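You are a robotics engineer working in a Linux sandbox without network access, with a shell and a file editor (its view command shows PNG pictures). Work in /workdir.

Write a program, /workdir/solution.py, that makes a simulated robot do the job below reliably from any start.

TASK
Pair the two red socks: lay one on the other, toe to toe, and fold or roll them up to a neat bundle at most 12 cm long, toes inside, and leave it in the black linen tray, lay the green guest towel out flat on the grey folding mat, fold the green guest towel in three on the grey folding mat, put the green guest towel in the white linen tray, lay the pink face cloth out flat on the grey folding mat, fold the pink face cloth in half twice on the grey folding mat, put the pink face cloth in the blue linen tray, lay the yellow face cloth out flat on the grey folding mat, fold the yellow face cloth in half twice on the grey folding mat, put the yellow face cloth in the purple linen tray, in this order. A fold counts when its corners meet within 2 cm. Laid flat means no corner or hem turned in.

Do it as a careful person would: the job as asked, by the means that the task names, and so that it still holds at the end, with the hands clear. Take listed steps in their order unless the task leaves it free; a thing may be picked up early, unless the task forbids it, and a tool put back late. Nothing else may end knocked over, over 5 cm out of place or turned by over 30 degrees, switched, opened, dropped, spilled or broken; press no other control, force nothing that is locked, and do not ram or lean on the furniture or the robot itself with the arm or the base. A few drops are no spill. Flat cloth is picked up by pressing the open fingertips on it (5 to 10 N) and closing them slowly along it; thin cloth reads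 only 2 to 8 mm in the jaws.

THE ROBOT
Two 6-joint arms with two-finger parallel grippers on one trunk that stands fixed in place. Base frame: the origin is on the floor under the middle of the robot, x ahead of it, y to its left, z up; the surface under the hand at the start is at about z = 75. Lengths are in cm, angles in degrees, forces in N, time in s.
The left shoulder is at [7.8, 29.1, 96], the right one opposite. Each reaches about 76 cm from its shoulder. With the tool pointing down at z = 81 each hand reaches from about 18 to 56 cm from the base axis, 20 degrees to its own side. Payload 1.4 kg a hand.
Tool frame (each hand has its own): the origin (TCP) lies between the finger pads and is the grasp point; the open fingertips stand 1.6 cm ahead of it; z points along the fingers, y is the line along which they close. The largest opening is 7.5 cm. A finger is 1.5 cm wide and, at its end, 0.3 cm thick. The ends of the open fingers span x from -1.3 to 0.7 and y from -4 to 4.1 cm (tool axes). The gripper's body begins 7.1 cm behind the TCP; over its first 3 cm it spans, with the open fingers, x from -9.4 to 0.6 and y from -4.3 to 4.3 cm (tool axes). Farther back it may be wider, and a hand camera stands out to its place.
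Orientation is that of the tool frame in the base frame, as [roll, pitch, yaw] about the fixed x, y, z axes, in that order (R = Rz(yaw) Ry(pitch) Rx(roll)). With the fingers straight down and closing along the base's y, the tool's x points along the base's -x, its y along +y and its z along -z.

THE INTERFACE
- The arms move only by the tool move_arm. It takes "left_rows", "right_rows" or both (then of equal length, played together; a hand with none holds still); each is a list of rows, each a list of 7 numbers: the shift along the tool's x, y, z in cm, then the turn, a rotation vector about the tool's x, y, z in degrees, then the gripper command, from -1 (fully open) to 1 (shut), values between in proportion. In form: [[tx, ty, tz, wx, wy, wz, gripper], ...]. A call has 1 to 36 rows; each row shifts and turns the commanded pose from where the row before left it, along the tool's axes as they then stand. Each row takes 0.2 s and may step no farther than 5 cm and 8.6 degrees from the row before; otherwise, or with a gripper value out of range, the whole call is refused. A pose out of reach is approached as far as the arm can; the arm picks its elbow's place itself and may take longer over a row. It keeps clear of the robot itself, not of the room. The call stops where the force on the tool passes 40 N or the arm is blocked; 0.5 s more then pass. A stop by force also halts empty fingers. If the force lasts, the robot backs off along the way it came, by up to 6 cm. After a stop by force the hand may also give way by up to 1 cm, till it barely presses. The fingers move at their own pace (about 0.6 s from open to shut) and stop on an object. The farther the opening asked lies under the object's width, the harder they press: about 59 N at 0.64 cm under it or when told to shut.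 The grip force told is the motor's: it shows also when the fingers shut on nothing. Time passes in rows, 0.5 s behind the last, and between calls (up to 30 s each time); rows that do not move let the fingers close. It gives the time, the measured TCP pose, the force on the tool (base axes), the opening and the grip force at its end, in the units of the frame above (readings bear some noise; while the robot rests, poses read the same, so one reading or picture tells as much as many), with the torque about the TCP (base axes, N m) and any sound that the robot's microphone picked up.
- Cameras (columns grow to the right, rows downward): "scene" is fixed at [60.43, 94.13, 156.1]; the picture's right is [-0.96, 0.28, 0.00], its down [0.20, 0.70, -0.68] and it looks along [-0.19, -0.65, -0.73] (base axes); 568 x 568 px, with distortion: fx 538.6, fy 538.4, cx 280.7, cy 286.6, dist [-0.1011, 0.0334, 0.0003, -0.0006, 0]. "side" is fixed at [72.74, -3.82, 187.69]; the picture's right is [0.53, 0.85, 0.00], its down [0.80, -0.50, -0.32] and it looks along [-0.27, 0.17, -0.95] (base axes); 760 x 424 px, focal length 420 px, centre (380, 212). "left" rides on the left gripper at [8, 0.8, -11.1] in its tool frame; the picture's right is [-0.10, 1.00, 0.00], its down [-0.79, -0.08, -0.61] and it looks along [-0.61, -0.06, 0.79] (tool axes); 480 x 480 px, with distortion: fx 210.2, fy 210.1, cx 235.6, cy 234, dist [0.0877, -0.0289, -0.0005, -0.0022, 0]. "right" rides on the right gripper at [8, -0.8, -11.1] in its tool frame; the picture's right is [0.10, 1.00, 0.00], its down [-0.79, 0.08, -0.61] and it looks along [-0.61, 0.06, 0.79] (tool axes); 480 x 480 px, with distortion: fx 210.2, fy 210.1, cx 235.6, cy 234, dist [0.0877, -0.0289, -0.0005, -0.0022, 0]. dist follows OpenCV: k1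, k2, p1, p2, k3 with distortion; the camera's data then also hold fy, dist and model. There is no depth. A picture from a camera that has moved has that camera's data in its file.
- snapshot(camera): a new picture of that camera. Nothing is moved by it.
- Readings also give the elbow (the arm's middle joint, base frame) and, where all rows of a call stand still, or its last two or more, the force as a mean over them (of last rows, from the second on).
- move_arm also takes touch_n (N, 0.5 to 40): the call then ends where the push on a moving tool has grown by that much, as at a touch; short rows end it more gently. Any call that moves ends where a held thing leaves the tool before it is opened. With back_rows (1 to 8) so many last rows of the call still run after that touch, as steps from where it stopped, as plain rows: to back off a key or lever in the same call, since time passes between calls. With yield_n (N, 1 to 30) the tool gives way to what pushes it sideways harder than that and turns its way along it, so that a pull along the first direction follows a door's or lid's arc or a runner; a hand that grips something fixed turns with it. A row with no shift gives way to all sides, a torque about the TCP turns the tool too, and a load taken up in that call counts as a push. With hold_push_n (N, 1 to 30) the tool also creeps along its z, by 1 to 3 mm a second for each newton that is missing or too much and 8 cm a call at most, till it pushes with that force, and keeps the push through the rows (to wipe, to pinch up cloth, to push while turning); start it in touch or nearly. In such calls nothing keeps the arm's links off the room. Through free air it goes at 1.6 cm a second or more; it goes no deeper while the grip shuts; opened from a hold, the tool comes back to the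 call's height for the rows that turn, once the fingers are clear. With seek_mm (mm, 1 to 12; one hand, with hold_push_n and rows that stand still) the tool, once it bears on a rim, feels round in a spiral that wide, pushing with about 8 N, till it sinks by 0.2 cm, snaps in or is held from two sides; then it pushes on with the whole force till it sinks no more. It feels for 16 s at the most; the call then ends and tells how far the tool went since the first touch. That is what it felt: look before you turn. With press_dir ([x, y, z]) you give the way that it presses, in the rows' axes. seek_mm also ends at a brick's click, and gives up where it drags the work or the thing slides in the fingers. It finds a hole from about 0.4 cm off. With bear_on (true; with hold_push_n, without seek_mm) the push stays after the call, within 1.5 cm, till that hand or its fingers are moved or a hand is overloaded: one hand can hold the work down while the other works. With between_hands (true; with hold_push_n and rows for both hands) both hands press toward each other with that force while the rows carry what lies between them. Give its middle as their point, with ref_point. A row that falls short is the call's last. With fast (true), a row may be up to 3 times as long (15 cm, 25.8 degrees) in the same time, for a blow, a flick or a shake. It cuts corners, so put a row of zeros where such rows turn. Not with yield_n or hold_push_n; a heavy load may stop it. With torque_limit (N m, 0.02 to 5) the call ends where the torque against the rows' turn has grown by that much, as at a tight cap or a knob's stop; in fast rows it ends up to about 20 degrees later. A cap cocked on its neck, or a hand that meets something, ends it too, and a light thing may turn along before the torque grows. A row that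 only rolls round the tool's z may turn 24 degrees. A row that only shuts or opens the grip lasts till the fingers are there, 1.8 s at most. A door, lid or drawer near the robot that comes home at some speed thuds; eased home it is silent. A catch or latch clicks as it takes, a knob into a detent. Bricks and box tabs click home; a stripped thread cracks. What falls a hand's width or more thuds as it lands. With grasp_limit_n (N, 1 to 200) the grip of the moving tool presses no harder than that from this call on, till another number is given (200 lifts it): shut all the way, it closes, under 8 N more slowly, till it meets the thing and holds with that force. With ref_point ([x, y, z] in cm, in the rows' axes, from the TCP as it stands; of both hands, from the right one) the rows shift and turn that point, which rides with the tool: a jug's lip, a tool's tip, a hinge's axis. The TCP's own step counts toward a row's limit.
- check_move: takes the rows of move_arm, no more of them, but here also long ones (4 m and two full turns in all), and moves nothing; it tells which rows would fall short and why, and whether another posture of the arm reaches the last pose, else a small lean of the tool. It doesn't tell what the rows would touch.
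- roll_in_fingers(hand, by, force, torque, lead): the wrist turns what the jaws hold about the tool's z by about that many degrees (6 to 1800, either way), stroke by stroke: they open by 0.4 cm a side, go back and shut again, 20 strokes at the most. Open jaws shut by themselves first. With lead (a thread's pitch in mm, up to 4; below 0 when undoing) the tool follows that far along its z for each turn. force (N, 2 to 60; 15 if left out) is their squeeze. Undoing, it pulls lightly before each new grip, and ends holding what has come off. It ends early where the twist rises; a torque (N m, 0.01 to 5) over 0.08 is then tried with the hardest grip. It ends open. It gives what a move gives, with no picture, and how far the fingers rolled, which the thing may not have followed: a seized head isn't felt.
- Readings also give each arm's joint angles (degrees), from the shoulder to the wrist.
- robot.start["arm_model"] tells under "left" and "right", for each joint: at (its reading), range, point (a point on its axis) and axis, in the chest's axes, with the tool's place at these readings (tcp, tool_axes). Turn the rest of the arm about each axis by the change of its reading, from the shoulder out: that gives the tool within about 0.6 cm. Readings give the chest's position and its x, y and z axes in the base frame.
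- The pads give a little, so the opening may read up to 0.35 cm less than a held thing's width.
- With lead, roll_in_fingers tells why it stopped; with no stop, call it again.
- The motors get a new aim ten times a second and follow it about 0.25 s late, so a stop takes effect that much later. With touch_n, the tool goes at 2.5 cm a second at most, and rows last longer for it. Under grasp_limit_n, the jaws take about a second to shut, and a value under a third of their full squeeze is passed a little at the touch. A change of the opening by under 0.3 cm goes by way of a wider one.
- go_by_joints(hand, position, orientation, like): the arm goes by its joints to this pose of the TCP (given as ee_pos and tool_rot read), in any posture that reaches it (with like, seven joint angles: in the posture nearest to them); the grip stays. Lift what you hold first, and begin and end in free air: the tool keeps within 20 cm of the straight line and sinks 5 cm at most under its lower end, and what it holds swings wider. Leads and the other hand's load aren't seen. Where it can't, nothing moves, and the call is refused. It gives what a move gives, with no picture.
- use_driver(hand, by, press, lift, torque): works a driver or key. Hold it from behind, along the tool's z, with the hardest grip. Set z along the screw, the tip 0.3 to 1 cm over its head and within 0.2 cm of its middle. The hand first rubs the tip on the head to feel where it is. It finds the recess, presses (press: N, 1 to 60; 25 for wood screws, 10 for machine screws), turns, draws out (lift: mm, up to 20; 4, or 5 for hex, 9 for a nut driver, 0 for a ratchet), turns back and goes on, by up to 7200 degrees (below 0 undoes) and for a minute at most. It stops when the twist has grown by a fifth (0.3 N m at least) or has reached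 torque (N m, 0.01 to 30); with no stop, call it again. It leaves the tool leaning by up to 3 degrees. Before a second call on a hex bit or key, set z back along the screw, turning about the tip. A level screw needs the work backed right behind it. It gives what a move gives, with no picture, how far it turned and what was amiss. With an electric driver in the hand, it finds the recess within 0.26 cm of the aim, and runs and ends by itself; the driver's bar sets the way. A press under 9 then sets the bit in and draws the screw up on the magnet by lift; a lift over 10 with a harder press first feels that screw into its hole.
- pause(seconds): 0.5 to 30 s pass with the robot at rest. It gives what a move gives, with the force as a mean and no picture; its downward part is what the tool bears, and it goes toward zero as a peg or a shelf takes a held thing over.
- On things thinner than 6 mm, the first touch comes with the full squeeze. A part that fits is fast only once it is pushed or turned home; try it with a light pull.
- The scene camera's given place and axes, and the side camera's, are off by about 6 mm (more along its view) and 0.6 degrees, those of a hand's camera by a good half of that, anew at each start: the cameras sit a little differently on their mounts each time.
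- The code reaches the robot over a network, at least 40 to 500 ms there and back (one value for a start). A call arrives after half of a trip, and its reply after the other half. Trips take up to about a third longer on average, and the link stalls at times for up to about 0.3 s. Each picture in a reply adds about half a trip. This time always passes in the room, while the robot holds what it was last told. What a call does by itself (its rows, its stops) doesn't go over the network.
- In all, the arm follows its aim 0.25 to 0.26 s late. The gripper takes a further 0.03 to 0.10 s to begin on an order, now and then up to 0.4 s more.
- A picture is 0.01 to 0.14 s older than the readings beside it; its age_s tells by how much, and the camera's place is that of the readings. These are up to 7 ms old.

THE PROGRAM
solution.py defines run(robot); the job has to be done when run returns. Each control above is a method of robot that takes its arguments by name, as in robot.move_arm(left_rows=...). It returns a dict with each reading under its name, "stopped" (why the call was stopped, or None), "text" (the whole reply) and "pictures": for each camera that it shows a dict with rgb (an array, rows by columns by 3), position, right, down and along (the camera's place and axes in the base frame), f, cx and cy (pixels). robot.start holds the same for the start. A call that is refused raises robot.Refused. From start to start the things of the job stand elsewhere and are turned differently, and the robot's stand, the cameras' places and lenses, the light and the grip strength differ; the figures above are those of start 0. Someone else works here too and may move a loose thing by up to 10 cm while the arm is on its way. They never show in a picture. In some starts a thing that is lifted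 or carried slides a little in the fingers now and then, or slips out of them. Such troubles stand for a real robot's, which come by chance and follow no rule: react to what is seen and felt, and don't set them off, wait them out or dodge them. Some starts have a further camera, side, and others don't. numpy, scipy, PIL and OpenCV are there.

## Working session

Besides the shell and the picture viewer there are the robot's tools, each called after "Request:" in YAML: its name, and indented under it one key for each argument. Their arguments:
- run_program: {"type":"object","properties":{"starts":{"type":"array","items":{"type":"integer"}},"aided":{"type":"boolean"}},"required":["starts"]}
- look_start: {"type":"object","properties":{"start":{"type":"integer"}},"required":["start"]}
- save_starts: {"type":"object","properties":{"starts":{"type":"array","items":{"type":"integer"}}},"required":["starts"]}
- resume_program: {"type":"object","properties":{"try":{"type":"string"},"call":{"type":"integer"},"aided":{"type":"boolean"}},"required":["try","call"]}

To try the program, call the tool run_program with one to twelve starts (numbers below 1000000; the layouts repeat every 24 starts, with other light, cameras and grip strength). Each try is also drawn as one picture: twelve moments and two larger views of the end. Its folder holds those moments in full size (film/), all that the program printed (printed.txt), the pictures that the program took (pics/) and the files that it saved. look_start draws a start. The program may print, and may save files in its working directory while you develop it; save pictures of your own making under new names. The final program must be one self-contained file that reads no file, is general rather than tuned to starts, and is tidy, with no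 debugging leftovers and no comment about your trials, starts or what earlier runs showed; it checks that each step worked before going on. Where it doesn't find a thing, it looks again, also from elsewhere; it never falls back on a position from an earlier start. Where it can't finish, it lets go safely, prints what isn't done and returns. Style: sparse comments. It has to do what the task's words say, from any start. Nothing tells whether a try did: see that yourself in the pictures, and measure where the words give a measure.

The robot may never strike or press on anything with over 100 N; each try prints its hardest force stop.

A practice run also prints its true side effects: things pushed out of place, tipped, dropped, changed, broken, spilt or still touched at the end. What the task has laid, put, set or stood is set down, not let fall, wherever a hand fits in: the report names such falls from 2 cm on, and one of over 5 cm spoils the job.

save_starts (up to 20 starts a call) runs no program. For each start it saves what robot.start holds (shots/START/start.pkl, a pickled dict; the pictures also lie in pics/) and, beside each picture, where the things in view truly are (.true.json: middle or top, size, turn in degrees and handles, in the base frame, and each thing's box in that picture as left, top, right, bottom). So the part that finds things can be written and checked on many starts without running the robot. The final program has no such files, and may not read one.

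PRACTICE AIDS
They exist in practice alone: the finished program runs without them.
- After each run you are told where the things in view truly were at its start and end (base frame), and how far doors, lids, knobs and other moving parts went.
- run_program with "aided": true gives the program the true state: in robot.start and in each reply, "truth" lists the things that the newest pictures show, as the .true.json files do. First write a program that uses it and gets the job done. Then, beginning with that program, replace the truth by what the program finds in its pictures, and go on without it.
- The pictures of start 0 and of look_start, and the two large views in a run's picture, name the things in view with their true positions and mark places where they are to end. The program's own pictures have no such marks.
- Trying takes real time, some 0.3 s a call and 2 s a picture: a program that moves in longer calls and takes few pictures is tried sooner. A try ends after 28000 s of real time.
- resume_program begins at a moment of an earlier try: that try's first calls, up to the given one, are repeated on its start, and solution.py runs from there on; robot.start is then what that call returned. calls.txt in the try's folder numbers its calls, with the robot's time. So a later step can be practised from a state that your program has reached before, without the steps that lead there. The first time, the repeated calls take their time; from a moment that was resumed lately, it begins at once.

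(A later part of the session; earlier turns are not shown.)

```bash
cd /workdir; wc -l src/*.py; cat mk.sh mkx.sh build.sh; cat src/a_base.py src/h_fold.py
```

```text
   159 src/a_base.py
   123 src/b_view.py
   109 src/c_world.py
   251 src/d_rig.py
   143 src/dev.py
   227 src/e_see.py
   306 src/f_hands.py
   181 src/g_cloth.py
   266 src/h_fold.py
   162 src/i_socks.py
    19 src/j_job.py
    19 src/x_base.py
    11 src/x_dev.py
    70 src/x_e1.py
   100 src/x_e2.py
    31 src/x_map.py
    30 src/x_map2.py
    83 src/x_prim.py
    19 src/x_res.py
     1 src/x_states.py
     7 src/x_t.py
  2317 total
#!/bin/bash
/workdir/build.sh a_base b_view c_world d_rig e_see f_hands g_cloth h_fold i_socks j_job dev ${1:-x_dev}
#!/bin/bash
cd /workdir; python3 - <<'P'
import glob,zlib,base64,os
open('src/x_states.py','w').write('STATES=%r\n'%{int(os.path.basename(f)[:-4]):base64.b64encode(zlib.compress(open(f,'rb').read())).decode() for f in glob.glob('states/*.pkl')})
P
./build.sh a_base b_view c_world d_rig e_see f_hands g_cloth h_fold i_socks j_job dev x_states x_base ${1:-x_t}
#!/bin/bash
cd /workdir/src; out=/workdir/solution.py; : > $out
for f in "$@"; do cat $f.py >> $out; printf '\n\n' >> $out; done
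python3 -c "import ast;ast.parse(open('$out').read())"
import functools
import itertools
import math
import re

import cv2
import numpy as np
from scipy import ndimage, spatial
from scipy.spatial.transform import Rotation

HANDS = ("left", "right")
SIDE = {"left": 1.0, "right": -1.0}
UP = np.array([0.0, 0.0, 1.0])
OPEN, SHUT = -1.0, 1.0


class Failed(Exception):
    """The job can't be finished."""


class Upset(Exception):
    """The piece didn't come out as it should and has to be begun again."""


# ---------------------------------------------------------------- geometry

def vec(*a):
    return np.array(a, float)


def norm(v):
    return float(np.linalg.norm(v))


def unit(v):
    return np.asarray(v, float) / (norm(v) + 1e-12)


def at(xy, z):
    return vec(xy[0], xy[1], z)


def perp(v):
    return vec(-v[1], v[0])


def heading(v):
    return math.degrees(math.atan2(v[1], v[0]))


def toward(deg):
    return vec(math.cos(math.radians(deg)), math.sin(math.radians(deg)))


def wrap(deg, period=360.0):
    return (deg + period / 2) % period - period / 2


def rot(rotvec_deg):
    return cv2.Rodrigues(np.radians(np.asarray(rotvec_deg, float)))[0]


def rotvec(R):
    return np.degrees(Rotation.from_matrix(R).as_rotvec())


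def tool_frame(yaw, lean=0.0):
    """Fingers down, camera looking along `yaw`; `lean` swings the fingers that way."""
    angles = np.stack(np.broadcast_arrays(yaw, -np.asarray(lean)), -1)
    return Rotation.from_euler("ZY", angles, degrees=True).as_matrix() * [-1, 1, -1]


def tipped(way, deg):
    """The turn that swings fingers that point down by `deg` toward the level direction `way`."""
    return Rotation.from_rotvec(raised(np.asarray(way)[..., ::-1] * [deg, -deg], 0.0), degrees=True).as_matrix()


def raised(pts, z):
    pts = np.asarray(pts, float)
    return np.concatenate([pts[..., :2], np.full(pts.shape[:-1] + (1,), z)], -1)


def rectangle(centre, yaw, size):
    u, v = toward(yaw) * size[0] / 2, toward(yaw + 90) * size[1] / 2
    return np.array([u + v, v - u, -u - v, u - v]) + centre


# ---------------------------------------------------------------- arm

SHOULDER_Z, UPPER, FORE, WRIST, FINGER, CRANK, TIP = 96.0, 26.4, (24.5, 6.0), 7.4, 16.63, 4.4, 1.6
LIMITS = np.array([[-145, 170], [-85, 115], [31, 172], [-85, 85], [5, 175], [-114, 114]], float)
PLATE = vec(15.4, 41.5, 85.5)  # how far the robot's base plate reaches in x, y and z

# the hand as balls in tool axes: place, radius toward the robot's body, radius toward the other arm, lowest height
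HAND_BALLS = np.array([(x, s * y, *rest) for x, y, *rest in (
    (0, 2.5, 0.5, 2.7, 1.7, 70), (-1, 3.5, -4, 4.0, 2.0, 77.3),
    (-1.8, 3.5, -8.6, 3.3, 1.7, 79.5), (-7, 3.5, -8.6, 4.7, 1.7, 79.5)) for s in (1, -1)]
    + [(-4.4, 0, -13, 4.2, 3.5, 81), (3, 0, -12, 2.4, 2.0, 79.5), (8, 0, -11.5, 2.9, 2.2, 79.7)])
LINK_RADII = (5.0, 4.8, 5.9, 3.8, 4.0, 5.0, 7.2, 5.2, 5.8, 4.8)
OUTER_RADII, RADII = np.r_[HAND_BALLS[:, 3], LINK_RADII], np.r_[HAND_BALLS[:, 4], LINK_RADII]


def arm_base(hand):
    return vec(6.0, 30.0 * SIDE[hand])


def forward(hand, q):
    """TCP, tool axes and the centres of the arm's balls, for one set of joint angles or many."""
    s, j = SIDE[hand], np.radians(q).T[..., None]
    az, lift, pitch = -s * j[0], j[1] + j[2] - math.pi / 2, j[1] + j[2] + j[3] - math.pi / 2
    out = np.concatenate([np.cos(az), np.sin(az), 0 * az], -1)
    shoulder = at(arm_base(hand), SHOULDER_Z) + 2 * out
    elbow = shoulder + UPPER * (np.sin(j[1]) * out + np.cos(j[1]) * UP)
    wrist = elbow + np.cos(lift) * (FORE[0] * out + FORE[1] * UP) + np.sin(lift) * (FORE[1] * out - FORE[0] * UP)
    centre = wrist + WRIST * (np.cos(pitch) * out - np.sin(pitch) * UP)
    R = (Rotation.from_euler("ZYZ", np.concatenate([az, pitch, s * (j[4] - math.pi / 2)], -1))
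         * Rotation.from_euler("XY", np.concatenate([-s * j[5], 0 * az + math.pi / 2], -1))).as_matrix()
    p = centre + R @ vec(CRANK, 0, FINGER)
    links = ([centre, centre + 4.5 * (np.sin(pitch) * out + np.cos(pitch) * UP)]
             + [wrist + t * (elbow - wrist) for t in (0, 0.25, 0.5, 0.75, 1)]
             + [shoulder + t * (elbow - shoulder) for t in (0.75, 0.25, 0.5)])
    return p, R, np.concatenate([p[..., None, :] + HAND_BALLS[:, :3] @ R.swapaxes(-1, -2), np.stack(links, -2)], -2)


def inverse(hand, p, R):
    """Joint angles with the elbow up, for one pose or many; beyond the arm's length the elbow overstretches."""
    s, fore = SIDE[hand], math.hypot(*FORE)
    (yx, yy, yz), (zx, zy, zz) = R[..., 1].T, R[..., 2].T
    cx, cy, cz = (p - FINGER * R[..., 2] - CRANK * R[..., 0] - at(arm_base(hand), SHOULDER_Z)).T
    az = np.arctan2(cy, cx)
    ca, sa = np.cos(az), np.sin(az)
    pitch, swing = np.arctan2(-zz, zx * ca + zy * sa), np.arcsin(0.999999 * (zy * ca - zx * sa))
    cp, sp = np.cos(pitch), np.sin(pitch)
    r, h = np.hypot(cx, cy) - 2.0 - WRIST * cp, cz + WRIST * sp
    far = np.hypot(r, h)
    d = np.minimum(np.maximum(far, 2.0), UPPER + fore - 1e-3)
    q2 = np.arctan2(r, h) - np.arccos((UPPER ** 2 + d * d - fore ** 2) / (2 * UPPER * d))
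    q3 = np.arccos((d * d - UPPER ** 2 - fore ** 2) / (2 * UPPER * fore)) + math.atan2(FORE[1], FORE[0])
    out = yx * ca + yy * sa
    roll = np.arctan2(out * sp + yz * cp, (yy * ca - yx * sa) * np.cos(swing) - (out * cp - yz * sp) * np.sin(swing))
    return np.degrees([-s * az, q2, q3 - 0.1 * (far - d), pitch - q2 - q3 + math.pi / 2,
                       math.pi / 2 + s * swing, -s * roll]).T


def body_gap(hand, pts):
    """Room left between the hand and the robot's plate, its mast or the upper arm."""
    own = pts[:, :len(HAND_BALLS)]
    over = np.abs(own) - PLATE
    gaps = [np.linalg.norm(np.maximum(over, 0), axis=-1) + np.minimum(over.max(-1), 0),
            np.linalg.norm(own[..., :2], axis=-1) - 5.0,
            np.linalg.norm(own - pts[:, -1:], axis=-1) - 4.5,
            np.linalg.norm(own - at(arm_base(hand), SHOULDER_Z - 2), axis=-1) - 6.0]
    return (np.min(gaps, 0) - HAND_BALLS[:, 3]).min(1)


def arm_gaps(a, b):
    """Room between the arms, for every pose of one with every pose of the other."""
    d = spatial.distance.cdist(a.reshape(-1, 3), b.reshape(-1, 3)).reshape(len(a), len(RADII), len(b), len(RADII))
    return ((d - RADII[:, None, None]).min(1) - RADII).min(-1)
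# ---------------------------------------------------------------- folding and putting away

BITE = 2.6  # from the cloth's edge to the inner finger
LAYER = 0.55
SKEWS = (10, 30, 45, 60, 75)  # how far from square to the edge the fingers may close on a corner
TOWEL_FLAP = 12.3  # by how much the first fold should shorten the towel
HAUL_Z, HAUL_SLACK = 12.0, 4.9  # a towel hauled at this height trails by that much


def arcs(grips, height, arc, count=9):
    """For each grip the way over to where it ends, `height` above the mat."""
    paths = {}
    for h, g in grips.items():
        start = g.tip + at(g.spot.haul, 0)
        way = at(g.ends, MAT_Z + height) - start
        paths[h] = [(start + way * (1 - math.cos(t)) / 2 + UP * arc * norm(way) / 2 * math.sin(t), g.turned(t / math.pi))
                    for t in np.linspace(0, math.pi, count + 1)[1:]]
        if norm(g.spot.haul):
            lifts = [(g.tip + UP * 7 + at(unit(way) * 2.5, 0), 0), (start + UP * HAUL_Z + at(unit(way) * HAUL_SLACK, 0), 0),
                     (start + UP * 7.5 + at(unit(way) * 3.2, 0), 0.15)]
            paths[h][:count // 3 - 1] = [(p, g.turned(t)) for p, t in lifts]
    return paths


def corner_facing(quad, way):
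    return int((quad @ way).argmax())


class Folder(Spreader):
    """Folds linen and lays it into its tray."""

    def plan_over(self, spots):
        """Cost and grips for turning these spots over, with either hand at each."""
        plans = []
        for hands in (HANDS, HANDS[::-1]):
            cost, grips = self.plan_pinch(dict(zip(hands, spots)))
            plans.append((cost if cost >= BLOCKED else cost + self.route(arcs(grips, 1.2, 0.6, 3))[0], grips))
        return cheapest(plans)

    def plan_fold(self, quad, k, goals, layers=1, haul=0.0):
        """Cost, grips and outward heading for laying the corners of side k on their goals, after a haul toward that side."""
        (a, b, c, d), out, across = np.roll(quad, -k, 0), outward(quad)[k], unit(goals[1] - goals[0])
        best = (9 * BLOCKED, None)
        for skews in sorted(itertools.product(SKEWS, repeat=2), key=sum):
            if sum(skews) / 40 >= best[0]:
                break
            spots = []
            for s, corner, goal, mark, skew in zip((1, -1), (a, b), goals, (d, c), skews):
                bite = BITE + 0.4 * self.misses(corner)
                spots.append(Spot(corner + bite * (s * unit(b - a) - out), heading(out) - s * skew, 6,
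                                  bite / np.abs(toward(skew)).max() + 1.0, layers, 4.0 if layers == 1 else 18.0,
                                  goal + bite * (s * across - perp(across)) + haul * out, 2 * s * skew, True, mark, haul * out))
            cost, grips = self.plan_over(spots)
            best = cheapest([best, (cost + sum(skews) / 40, grips)])
        return (*best, out)

    def plan_narrow_fold(self, quad, way, crease):
        """The same for one hand and the short, double side that faces `way`; it is taken near its open corner."""
        k = side_facing(quad, way)
        (a, b, c, d), out = np.roll(quad, -k, 0), outward(quad)[k]
        corner, along, goal = min(((a, unit(b - a), d), (b, unit(a - b), c)), key=lambda end: end[0] @ crease)
        bite, inset = BITE + 0.1 + 0.4 * self.misses(corner), self.robot.vary("inset", 2.2, 3.2)
        spot = Spot(corner + inset * along - bite * out, heading(out), 6, bite + 1.0, 2, 18.0,
                    goal + (inset - self.robot.vary("wide", 0.6, 1.1)) * along + (bite - self.robot.vary("past", 0.7, 1.2)) * out,
                    over=True, mark=goal, least=0.25)
        return (*self.plan_over([spot]), out)

    def drift(self, outline, grips):
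        """How far the cloth under each hand's goal has been dragged, seen with the flap in the air."""
        cameras = list(grips) + ["scene"] * any(norm(g.spot.haul) > 0 for g in grips.values())
        views, shifts = [self.look(name, **({"own": False} if name in HANDS else {})) for name in cameras], {}
        for h, g in grips.items():
            close = Patch(views if len(views) > len(grips) else views[cameras.index(h):][:1], outline.patch.colour,
                          g.spot.mark + g.spot.haul, 6, outline.patch.z)
            close.origin = close.origin - g.spot.haul
            shift, off = outline.patch.shift_to(close, g.spot.mark, 3.5 + 1.5 * (norm(g.spot.haul) > 0))
            self.robot.say("drift", h, shift, off, close.seen.mean())  #DEV
            if off < 0.08 and close.at(rectangle(g.spot.mark, 0, (3, 3)), close.seen.astype(np.float32)).min() > 0.5:
                shifts[h] = shift
        self.robot.keep("drift", views); self.robot.drifted(outline, grips, shifts)  #DEV
        return {h: at(shifts.get(h, next(iter(shifts.values()), (0, 0))), 0) for h in grips}

    def turn_over(self, outline, grips, height, arc):
        if not self.pinch(outline, grips):
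            return False
        paths = arcs(grips, height, arc)
        if all(g.spot.mark is not None for g in grips.values()):
            self.carry({h: path[:-3] for h, path in paths.items()}, 2.5)
            paths = {h: [(p + shift, R) for p, R in paths[h][-3:]] for h, shift in self.drift(outline, grips).items()}
        self.carry(paths, 2.5)
        self.robot.say("over", *[x for h in grips for x in (self.tip(h) - paths[h][-1][0], self.force(h), self.gap(h))]); self.robot.ended(outline, grips)  #DEV
        self.robot.extra_look(grips)  #DEV
        self.let_go(grips, 3.0)
        self.stacked = [g.spot.mark + g.spot.haul for g in grips.values() if g.spot.mark is not None]
        return True

    def inspect(self, linen, around, size, layers, stage):
        """The piece's outline, if it is a neat rectangle of that size."""
        outline = self.survey(linen.colour, around, CLOTH_Z + 0.25 * (layers - 1))[0]
        quad = outline.quad()
        neat = outline.misfit(quad) < 1.2 + self.slack and off_square(quad, size) < 1.8 + self.slack
        neat = self.robot.note(stage, linen, outline, neat, size=size)  #DEV
        if not neat:
            raise Upset(f"the {linen.name} lies askew")
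        return outline

    def fold(self, linen, outline, plan, layers, sizes, stage):
        """Makes the fold that `plan` finds for the piece's corners. Returns the outline and the way the crease faces."""
        self.robot.fresh()  #DEV
        for _ in range(4):
            cost, grips, crease = plan(outline.quad())
            self.robot.planned(stage, linen, outline, cost, grips, crease)  #DEV
            if cost >= BLOCKED:
                break
            if self.turn_over(outline, grips, 0.75 + LAYER * layers[0], 0.55 + 0.05 * (len(grips) == 1)):
                middle = np.mean([g.ends for g in grips.values()], 0)
                hauled = outline.pts + next(iter(grips.values())).spot.haul
                return self.inspect(linen, hauled[(hauled - middle) @ crease < 11], sizes[1], layers[1], stage), crease
            outline = self.inspect(linen, outline.pts, sizes[0], layers[0], "again")
        raise Upset(f"can't get hold of the {linen.name}")

    def fold_in_four(self, linen, outline):
        """Returns the outline, its size and layers, and the ways that the sides face by which it may be lifted, with a cost."""
        whole, half, quarter = (np.divide(linen.size, parts) for parts in ((1, 1), (1, 2), (2, 2)))
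        side = toward(self.world.x[2] + 90)

        def first(quad):
            # set off toward the side that stays put, the top layer comes out even when it has gone round the second fold
            k = side_facing(quad, toward(self.world.x[2]))
            goals = np.roll(quad, -k, 0)[:1:-1] + self.robot.vary("tuck", 1.0, 1.3) * side + self.robot.vary("short", 0.0, 0.4) * outward(quad)[k]
            return self.plan_fold(quad, k, goals)

        def second(quad):
            plans = [self.plan_narrow_fold(quad, s * side, crease) for s in (-1, 1)]
            return plans[0] if plans[0][0] < BLOCKED else plans[1]

        outline, crease = self.fold(linen, outline, first, (1, 2), (whole, half), "half")
        self.robot.corner_looks(outline, [-crease + s * side for s in (1, -1)])  #DEV
        outline, spine = self.fold(linen, outline, second, (2, 4), (half, quarter), "quarter")
        self.robot.corner_looks(outline, [-crease - spine])  #DEV
        return outline, quarter, 4, ((-spine, 0.0), (crease, 4.0), (-crease, 4.0))

    def fold_in_three(self, linen, outline):
        whole, part, third = (np.multiply(linen.size, (share, 1)) for share in (1, 2 / 3, 1 / 3))
        inward = toward(self.world.x[2] - math.copysign(90, self.world.x[1]))

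        def haul(quad, k, flap):
            """How far to draw the towel in for both hands to reach its outer end, with the crease still on the mat."""
            ends = (quad - self.on_mat(0, 0)) @ inward
            return min(max(np.abs(quad[:, 1]).max() - 17, 4.0), MAT_SIZE[1] / 2 - 2 - (ends.max() - flap))

        def first(quad):
            k = side_facing(quad, inward)
            a, b, c, d = np.roll(quad, -k, 0)
            goals = np.array([d, c]) + outward(quad)[k] * (third[0] + self.robot.vary("short", 1.3, 1.9))
            return self.plan_fold(quad, k, goals, 1, haul(quad, k, third[0] - 0.4))

        def second(quad):
            plans = []
            for layers, way in ((1, -crease), (2, crease)):
                k = side_facing(quad, way)
                a, b, c, d = np.roll(quad, -k, 0)
                # the longer the first flap, the farther out the second crease, so that it doesn't catch the flap's end
                short = np.clip(3 * (whole[0] - vec(norm(a - d), norm(b - c)) - TOWEL_FLAP), 0, 1.1) * (layers == 1)
                goals = np.array([d, c]) + outward(quad)[k] * (self.robot.vary("short", 0.0, 0.4) + short[:, None])
                plans.append(self.plan_fold(quad, k, goals, layers, haul(quad, k, third[0]) * (layers - 1)))
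                if plans[-1][0] < BLOCKED:
                    break
            return plans[-1]

        outline, crease = self.fold(linen, outline, first, (1, 2), (whole, part), "part")
        outline, spine = self.fold(linen, outline, second, (2, 3), (part, third), "third")
        self.robot.corner_looks(outline, [-spine + s * perp(spine) for s in (1, -1)])  #DEV
        return outline, third, 3, ((-toward(self.world.x[2]), 0.0), (toward(self.world.x[2]), 4.0))

    def plan_stow(self, quad, handles, layers, tray):
        """Cost, grips, the heading along which to lay the piece into the tray, and how much of it hangs."""
        plans, k = [], sides(quad).argmax()
        lie = heading(quad[(k + 1) % 4] - quad[k] + quad[(k + 2) % 4] - quad[(k + 3) % 4])
        for (facing, penalty), side in itertools.product(handles, range(0, 4, 1 + (tray.size[0] > tray.size[1]))):
            k = side_facing(quad, facing)
            edge, out = np.roll(quad, -k, 0)[:2].mean(0), outward(quad)[k]
            if out @ facing < 0.88:
                edge = quad[corner_facing(quad, facing)]
                out = unit(edge - quad.mean(0))
            edge = edge + self.robot.vary("aside", 0.0) * self.open_way  #DEV
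            shortest, bite = wrap(tray.yaw + 90 * side - lie), self.robot.vary("sbite", 3.8, 4.8) + 0.4 * self.misses(edge)
            for h, turn in itertools.product(HANDS, (shortest, shortest - math.copysign(360, shortest))):
                spot = Spot(edge - bite * out, heading(out), 8, bite + 1.0, layers, self.robot.vary("sdip", 13.0, 20.0), turn=turn, lean=(0, 15), least=0.25)
                if self.robot.P.get("scoop"):  #DEV
                    dip = self.robot.P["scoop"]; opening = 6.0 * toward(dip)[0]  #DEV
                    spot = Spot(edge - bite * out, heading(out), 8, opening, layers, dip, turn=turn, slide=bite + 1 - opening / 2, push=self.robot.vary("spush", 4.0))  #DEV
                way = heading(out) + turn
                spot.ends = tray.centre + rot([0, 0, turn])[:2, :2] @ (spot.point - quad.mean(0)) + self.robot.vary("ahead", 0.3) * toward(way)
                if abs(turn) < 230 and norm(spot.ends - arm_base(h)) < 70 and all(penalty < plan[0] for plan in plans):
                    cost, grips = self.plan_pinch({h: spot})
                    R, hang = grips[h].spun(1), ((spot.point - quad) @ out).max()
                    stops = (at(spot.ends - toward(way) * hang, MAT_Z + hang + 2), at(spot.ends, MAT_Z + 1.5))
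                    cost += sum(self.route({h: [(p, R)]}, True)[0] for p in stops)
                    plans.append((cost + penalty + abs(turn) / 180, grips, way, hang))
        return cheapest(plans + [(99.0, None, 0.0, 0.0)])

    def moved_tray(self, hand, tray):
        """How far the tray has been turned, if it was moved, judged from the hand that hovers over it and the fixed camera."""
        centre, yaw = tray.centre, tray.yaw
        views = [self.look(hand), self.look("scene")]
        seen = tray.update(views)
        self.robot.keep("recheck", views); self.robot.say("recheck", seen, tray.centre - centre, self.robot.tray_error(tray))  #DEV
        if not seen or norm(tray.centre - centre) < 2.5:
            tray.centre, tray.yaw = centre, yaw
        return wrap(tray.yaw - yaw, 90)

    def lay_in(self, grips, tray, way, hang, layers):
        """Peels the piece off the mat, carries it hanging and lays it into the tray, trailing."""
        (h, grip), = grips.items()
        back, top = at(toward(grip.out + 180), 0), MAT_Z + hang + 5.5
        run, ends, high = hang + self.robot.vary("run", 4.0, 5.5), grip.ends - tray.centre, min(top + 4, max(top, 100))
        up = [grip.tip + (0.7 * back + UP) * hang * t for t in (0.3, 0.6, 0.9)]
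        over = spaced([up[-1], at(up[-1], high), at(grip.ends - toward(way) * run, high)])
        shares = np.r_[[0] * len(up), np.linspace(0, 1, len(over))]
        if self.robot.P.get("peek") and self.robot.plan:  #DEV
            self.carry({h: [(p, grip.axes) for p in up[:2]]}, 3.5); self.robot.peek(h, grip); up, shares = up[2:], shares[2:]  #DEV
        hanging = landed = min(grip.spot.dip, self.robot.vary("hdip", 28.0, 35.0) if grip.spot.slide else 90)
        dips = np.r_[np.linspace(grip.spot.dip, hanging, len(up) + 1)[1:], [hanging] * len(over)]
        self.carry({h: [(p, grip.spun(t, dip)) for p, t, dip in zip(up + over, shares, dips)]}, 3.5, True)
        turn = self.moved_tray(h, tray)
        self.robot.track("hang", h)  #DEV
        end = at(tray.centre, MAT_Z + 0.6 + 0.25 * layers) + rot(UP * turn) @ at(ends, 0)
        start = at(end[:2] - toward(way + turn) * run, top)
        dips = np.interp(np.arange(6), (3, 5), (hanging, landed))
        self.carry({h: [(p, rot(UP * turn) @ grip.spun(1, dip)) for p, dip in zip(np.linspace(start, end, 6), dips)]}, 2.0, True)
        self.robot.say("in", self.tip(h) - end, self.force(h), self.gap(h)); self.robot.track("laid", h); self.robot.extra_look(grips)  #DEV
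        self.let_go(grips, self.robot.vary("open", 2.0, 3.5))

    def stow(self, linen, outline, size, layers, handles):
        outline, handles = self.robot.rehearse(linen, outline, size, layers, handles)  #DEV
        tray = self.find_tray(linen.tray)
        self.robot.fresh()  #DEV
        for _ in range(4):
            cost, grips, way, hang = self.plan_stow(outline.quad(), handles, layers, tray)
            self.robot.planned("stow", linen, outline, cost, grips, toward(way))  #DEV
            if cost >= 2 * BLOCKED:
                raise Failed(f"can't bring the {linen.name} to the {linen.tray} linen tray")
            self.robot.say("handle", *[x for g in grips.values() for x in (g.out, g.spot.dip, g.spot.turn)])  #DEV
            if self.pinch(outline, grips):
                self.stacked = []
                self.robot.track("shut", *grips); self.robot.extra_look(grips)  #DEV
                self.lay_in(grips, tray, way, hang, layers)
                outline = self.inspect(linen, tray.corners(), size, layers, "stowed")
                self.robot.track("stowed", *grips); self.robot.say("placed", (outline.centre - tray.centre) @ toward(way), (outline.centre - tray.centre) @ toward(way + 90), tray.beyond(outline.pts).max())  #DEV
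                self.robot.corner_looks(outline, [toward(way + a) for a in (45, -45)] if layers == 3 else [self.robot.open_corner(outline)])  #DEV
                if tray.beyond(outline.pts).max() < 1.0 + self.slack:
                    return
                break
            outline = self.inspect(linen, outline.pts, size, layers, "again")
        raise Upset(f"the {linen.name} isn't in its tray")

    def do_linen(self, linen):
        fold = self.fold_in_three if linen.size[0] > linen.size[1] else self.fold_in_four
        for attempt, self.slack in enumerate((0.0, 0.0, 0.0, 0.3, 0.6, 1.0)):
            try:
                return self.stow(linen, *fold(linen, self.lay_out(linen, attempt > 0)))
            except Upset as upset:
                self.robot.say("UPSET", upset)  #DEV
                self.stand_down()
        raise Failed(f"the {linen.name} won't fold neatly")
```

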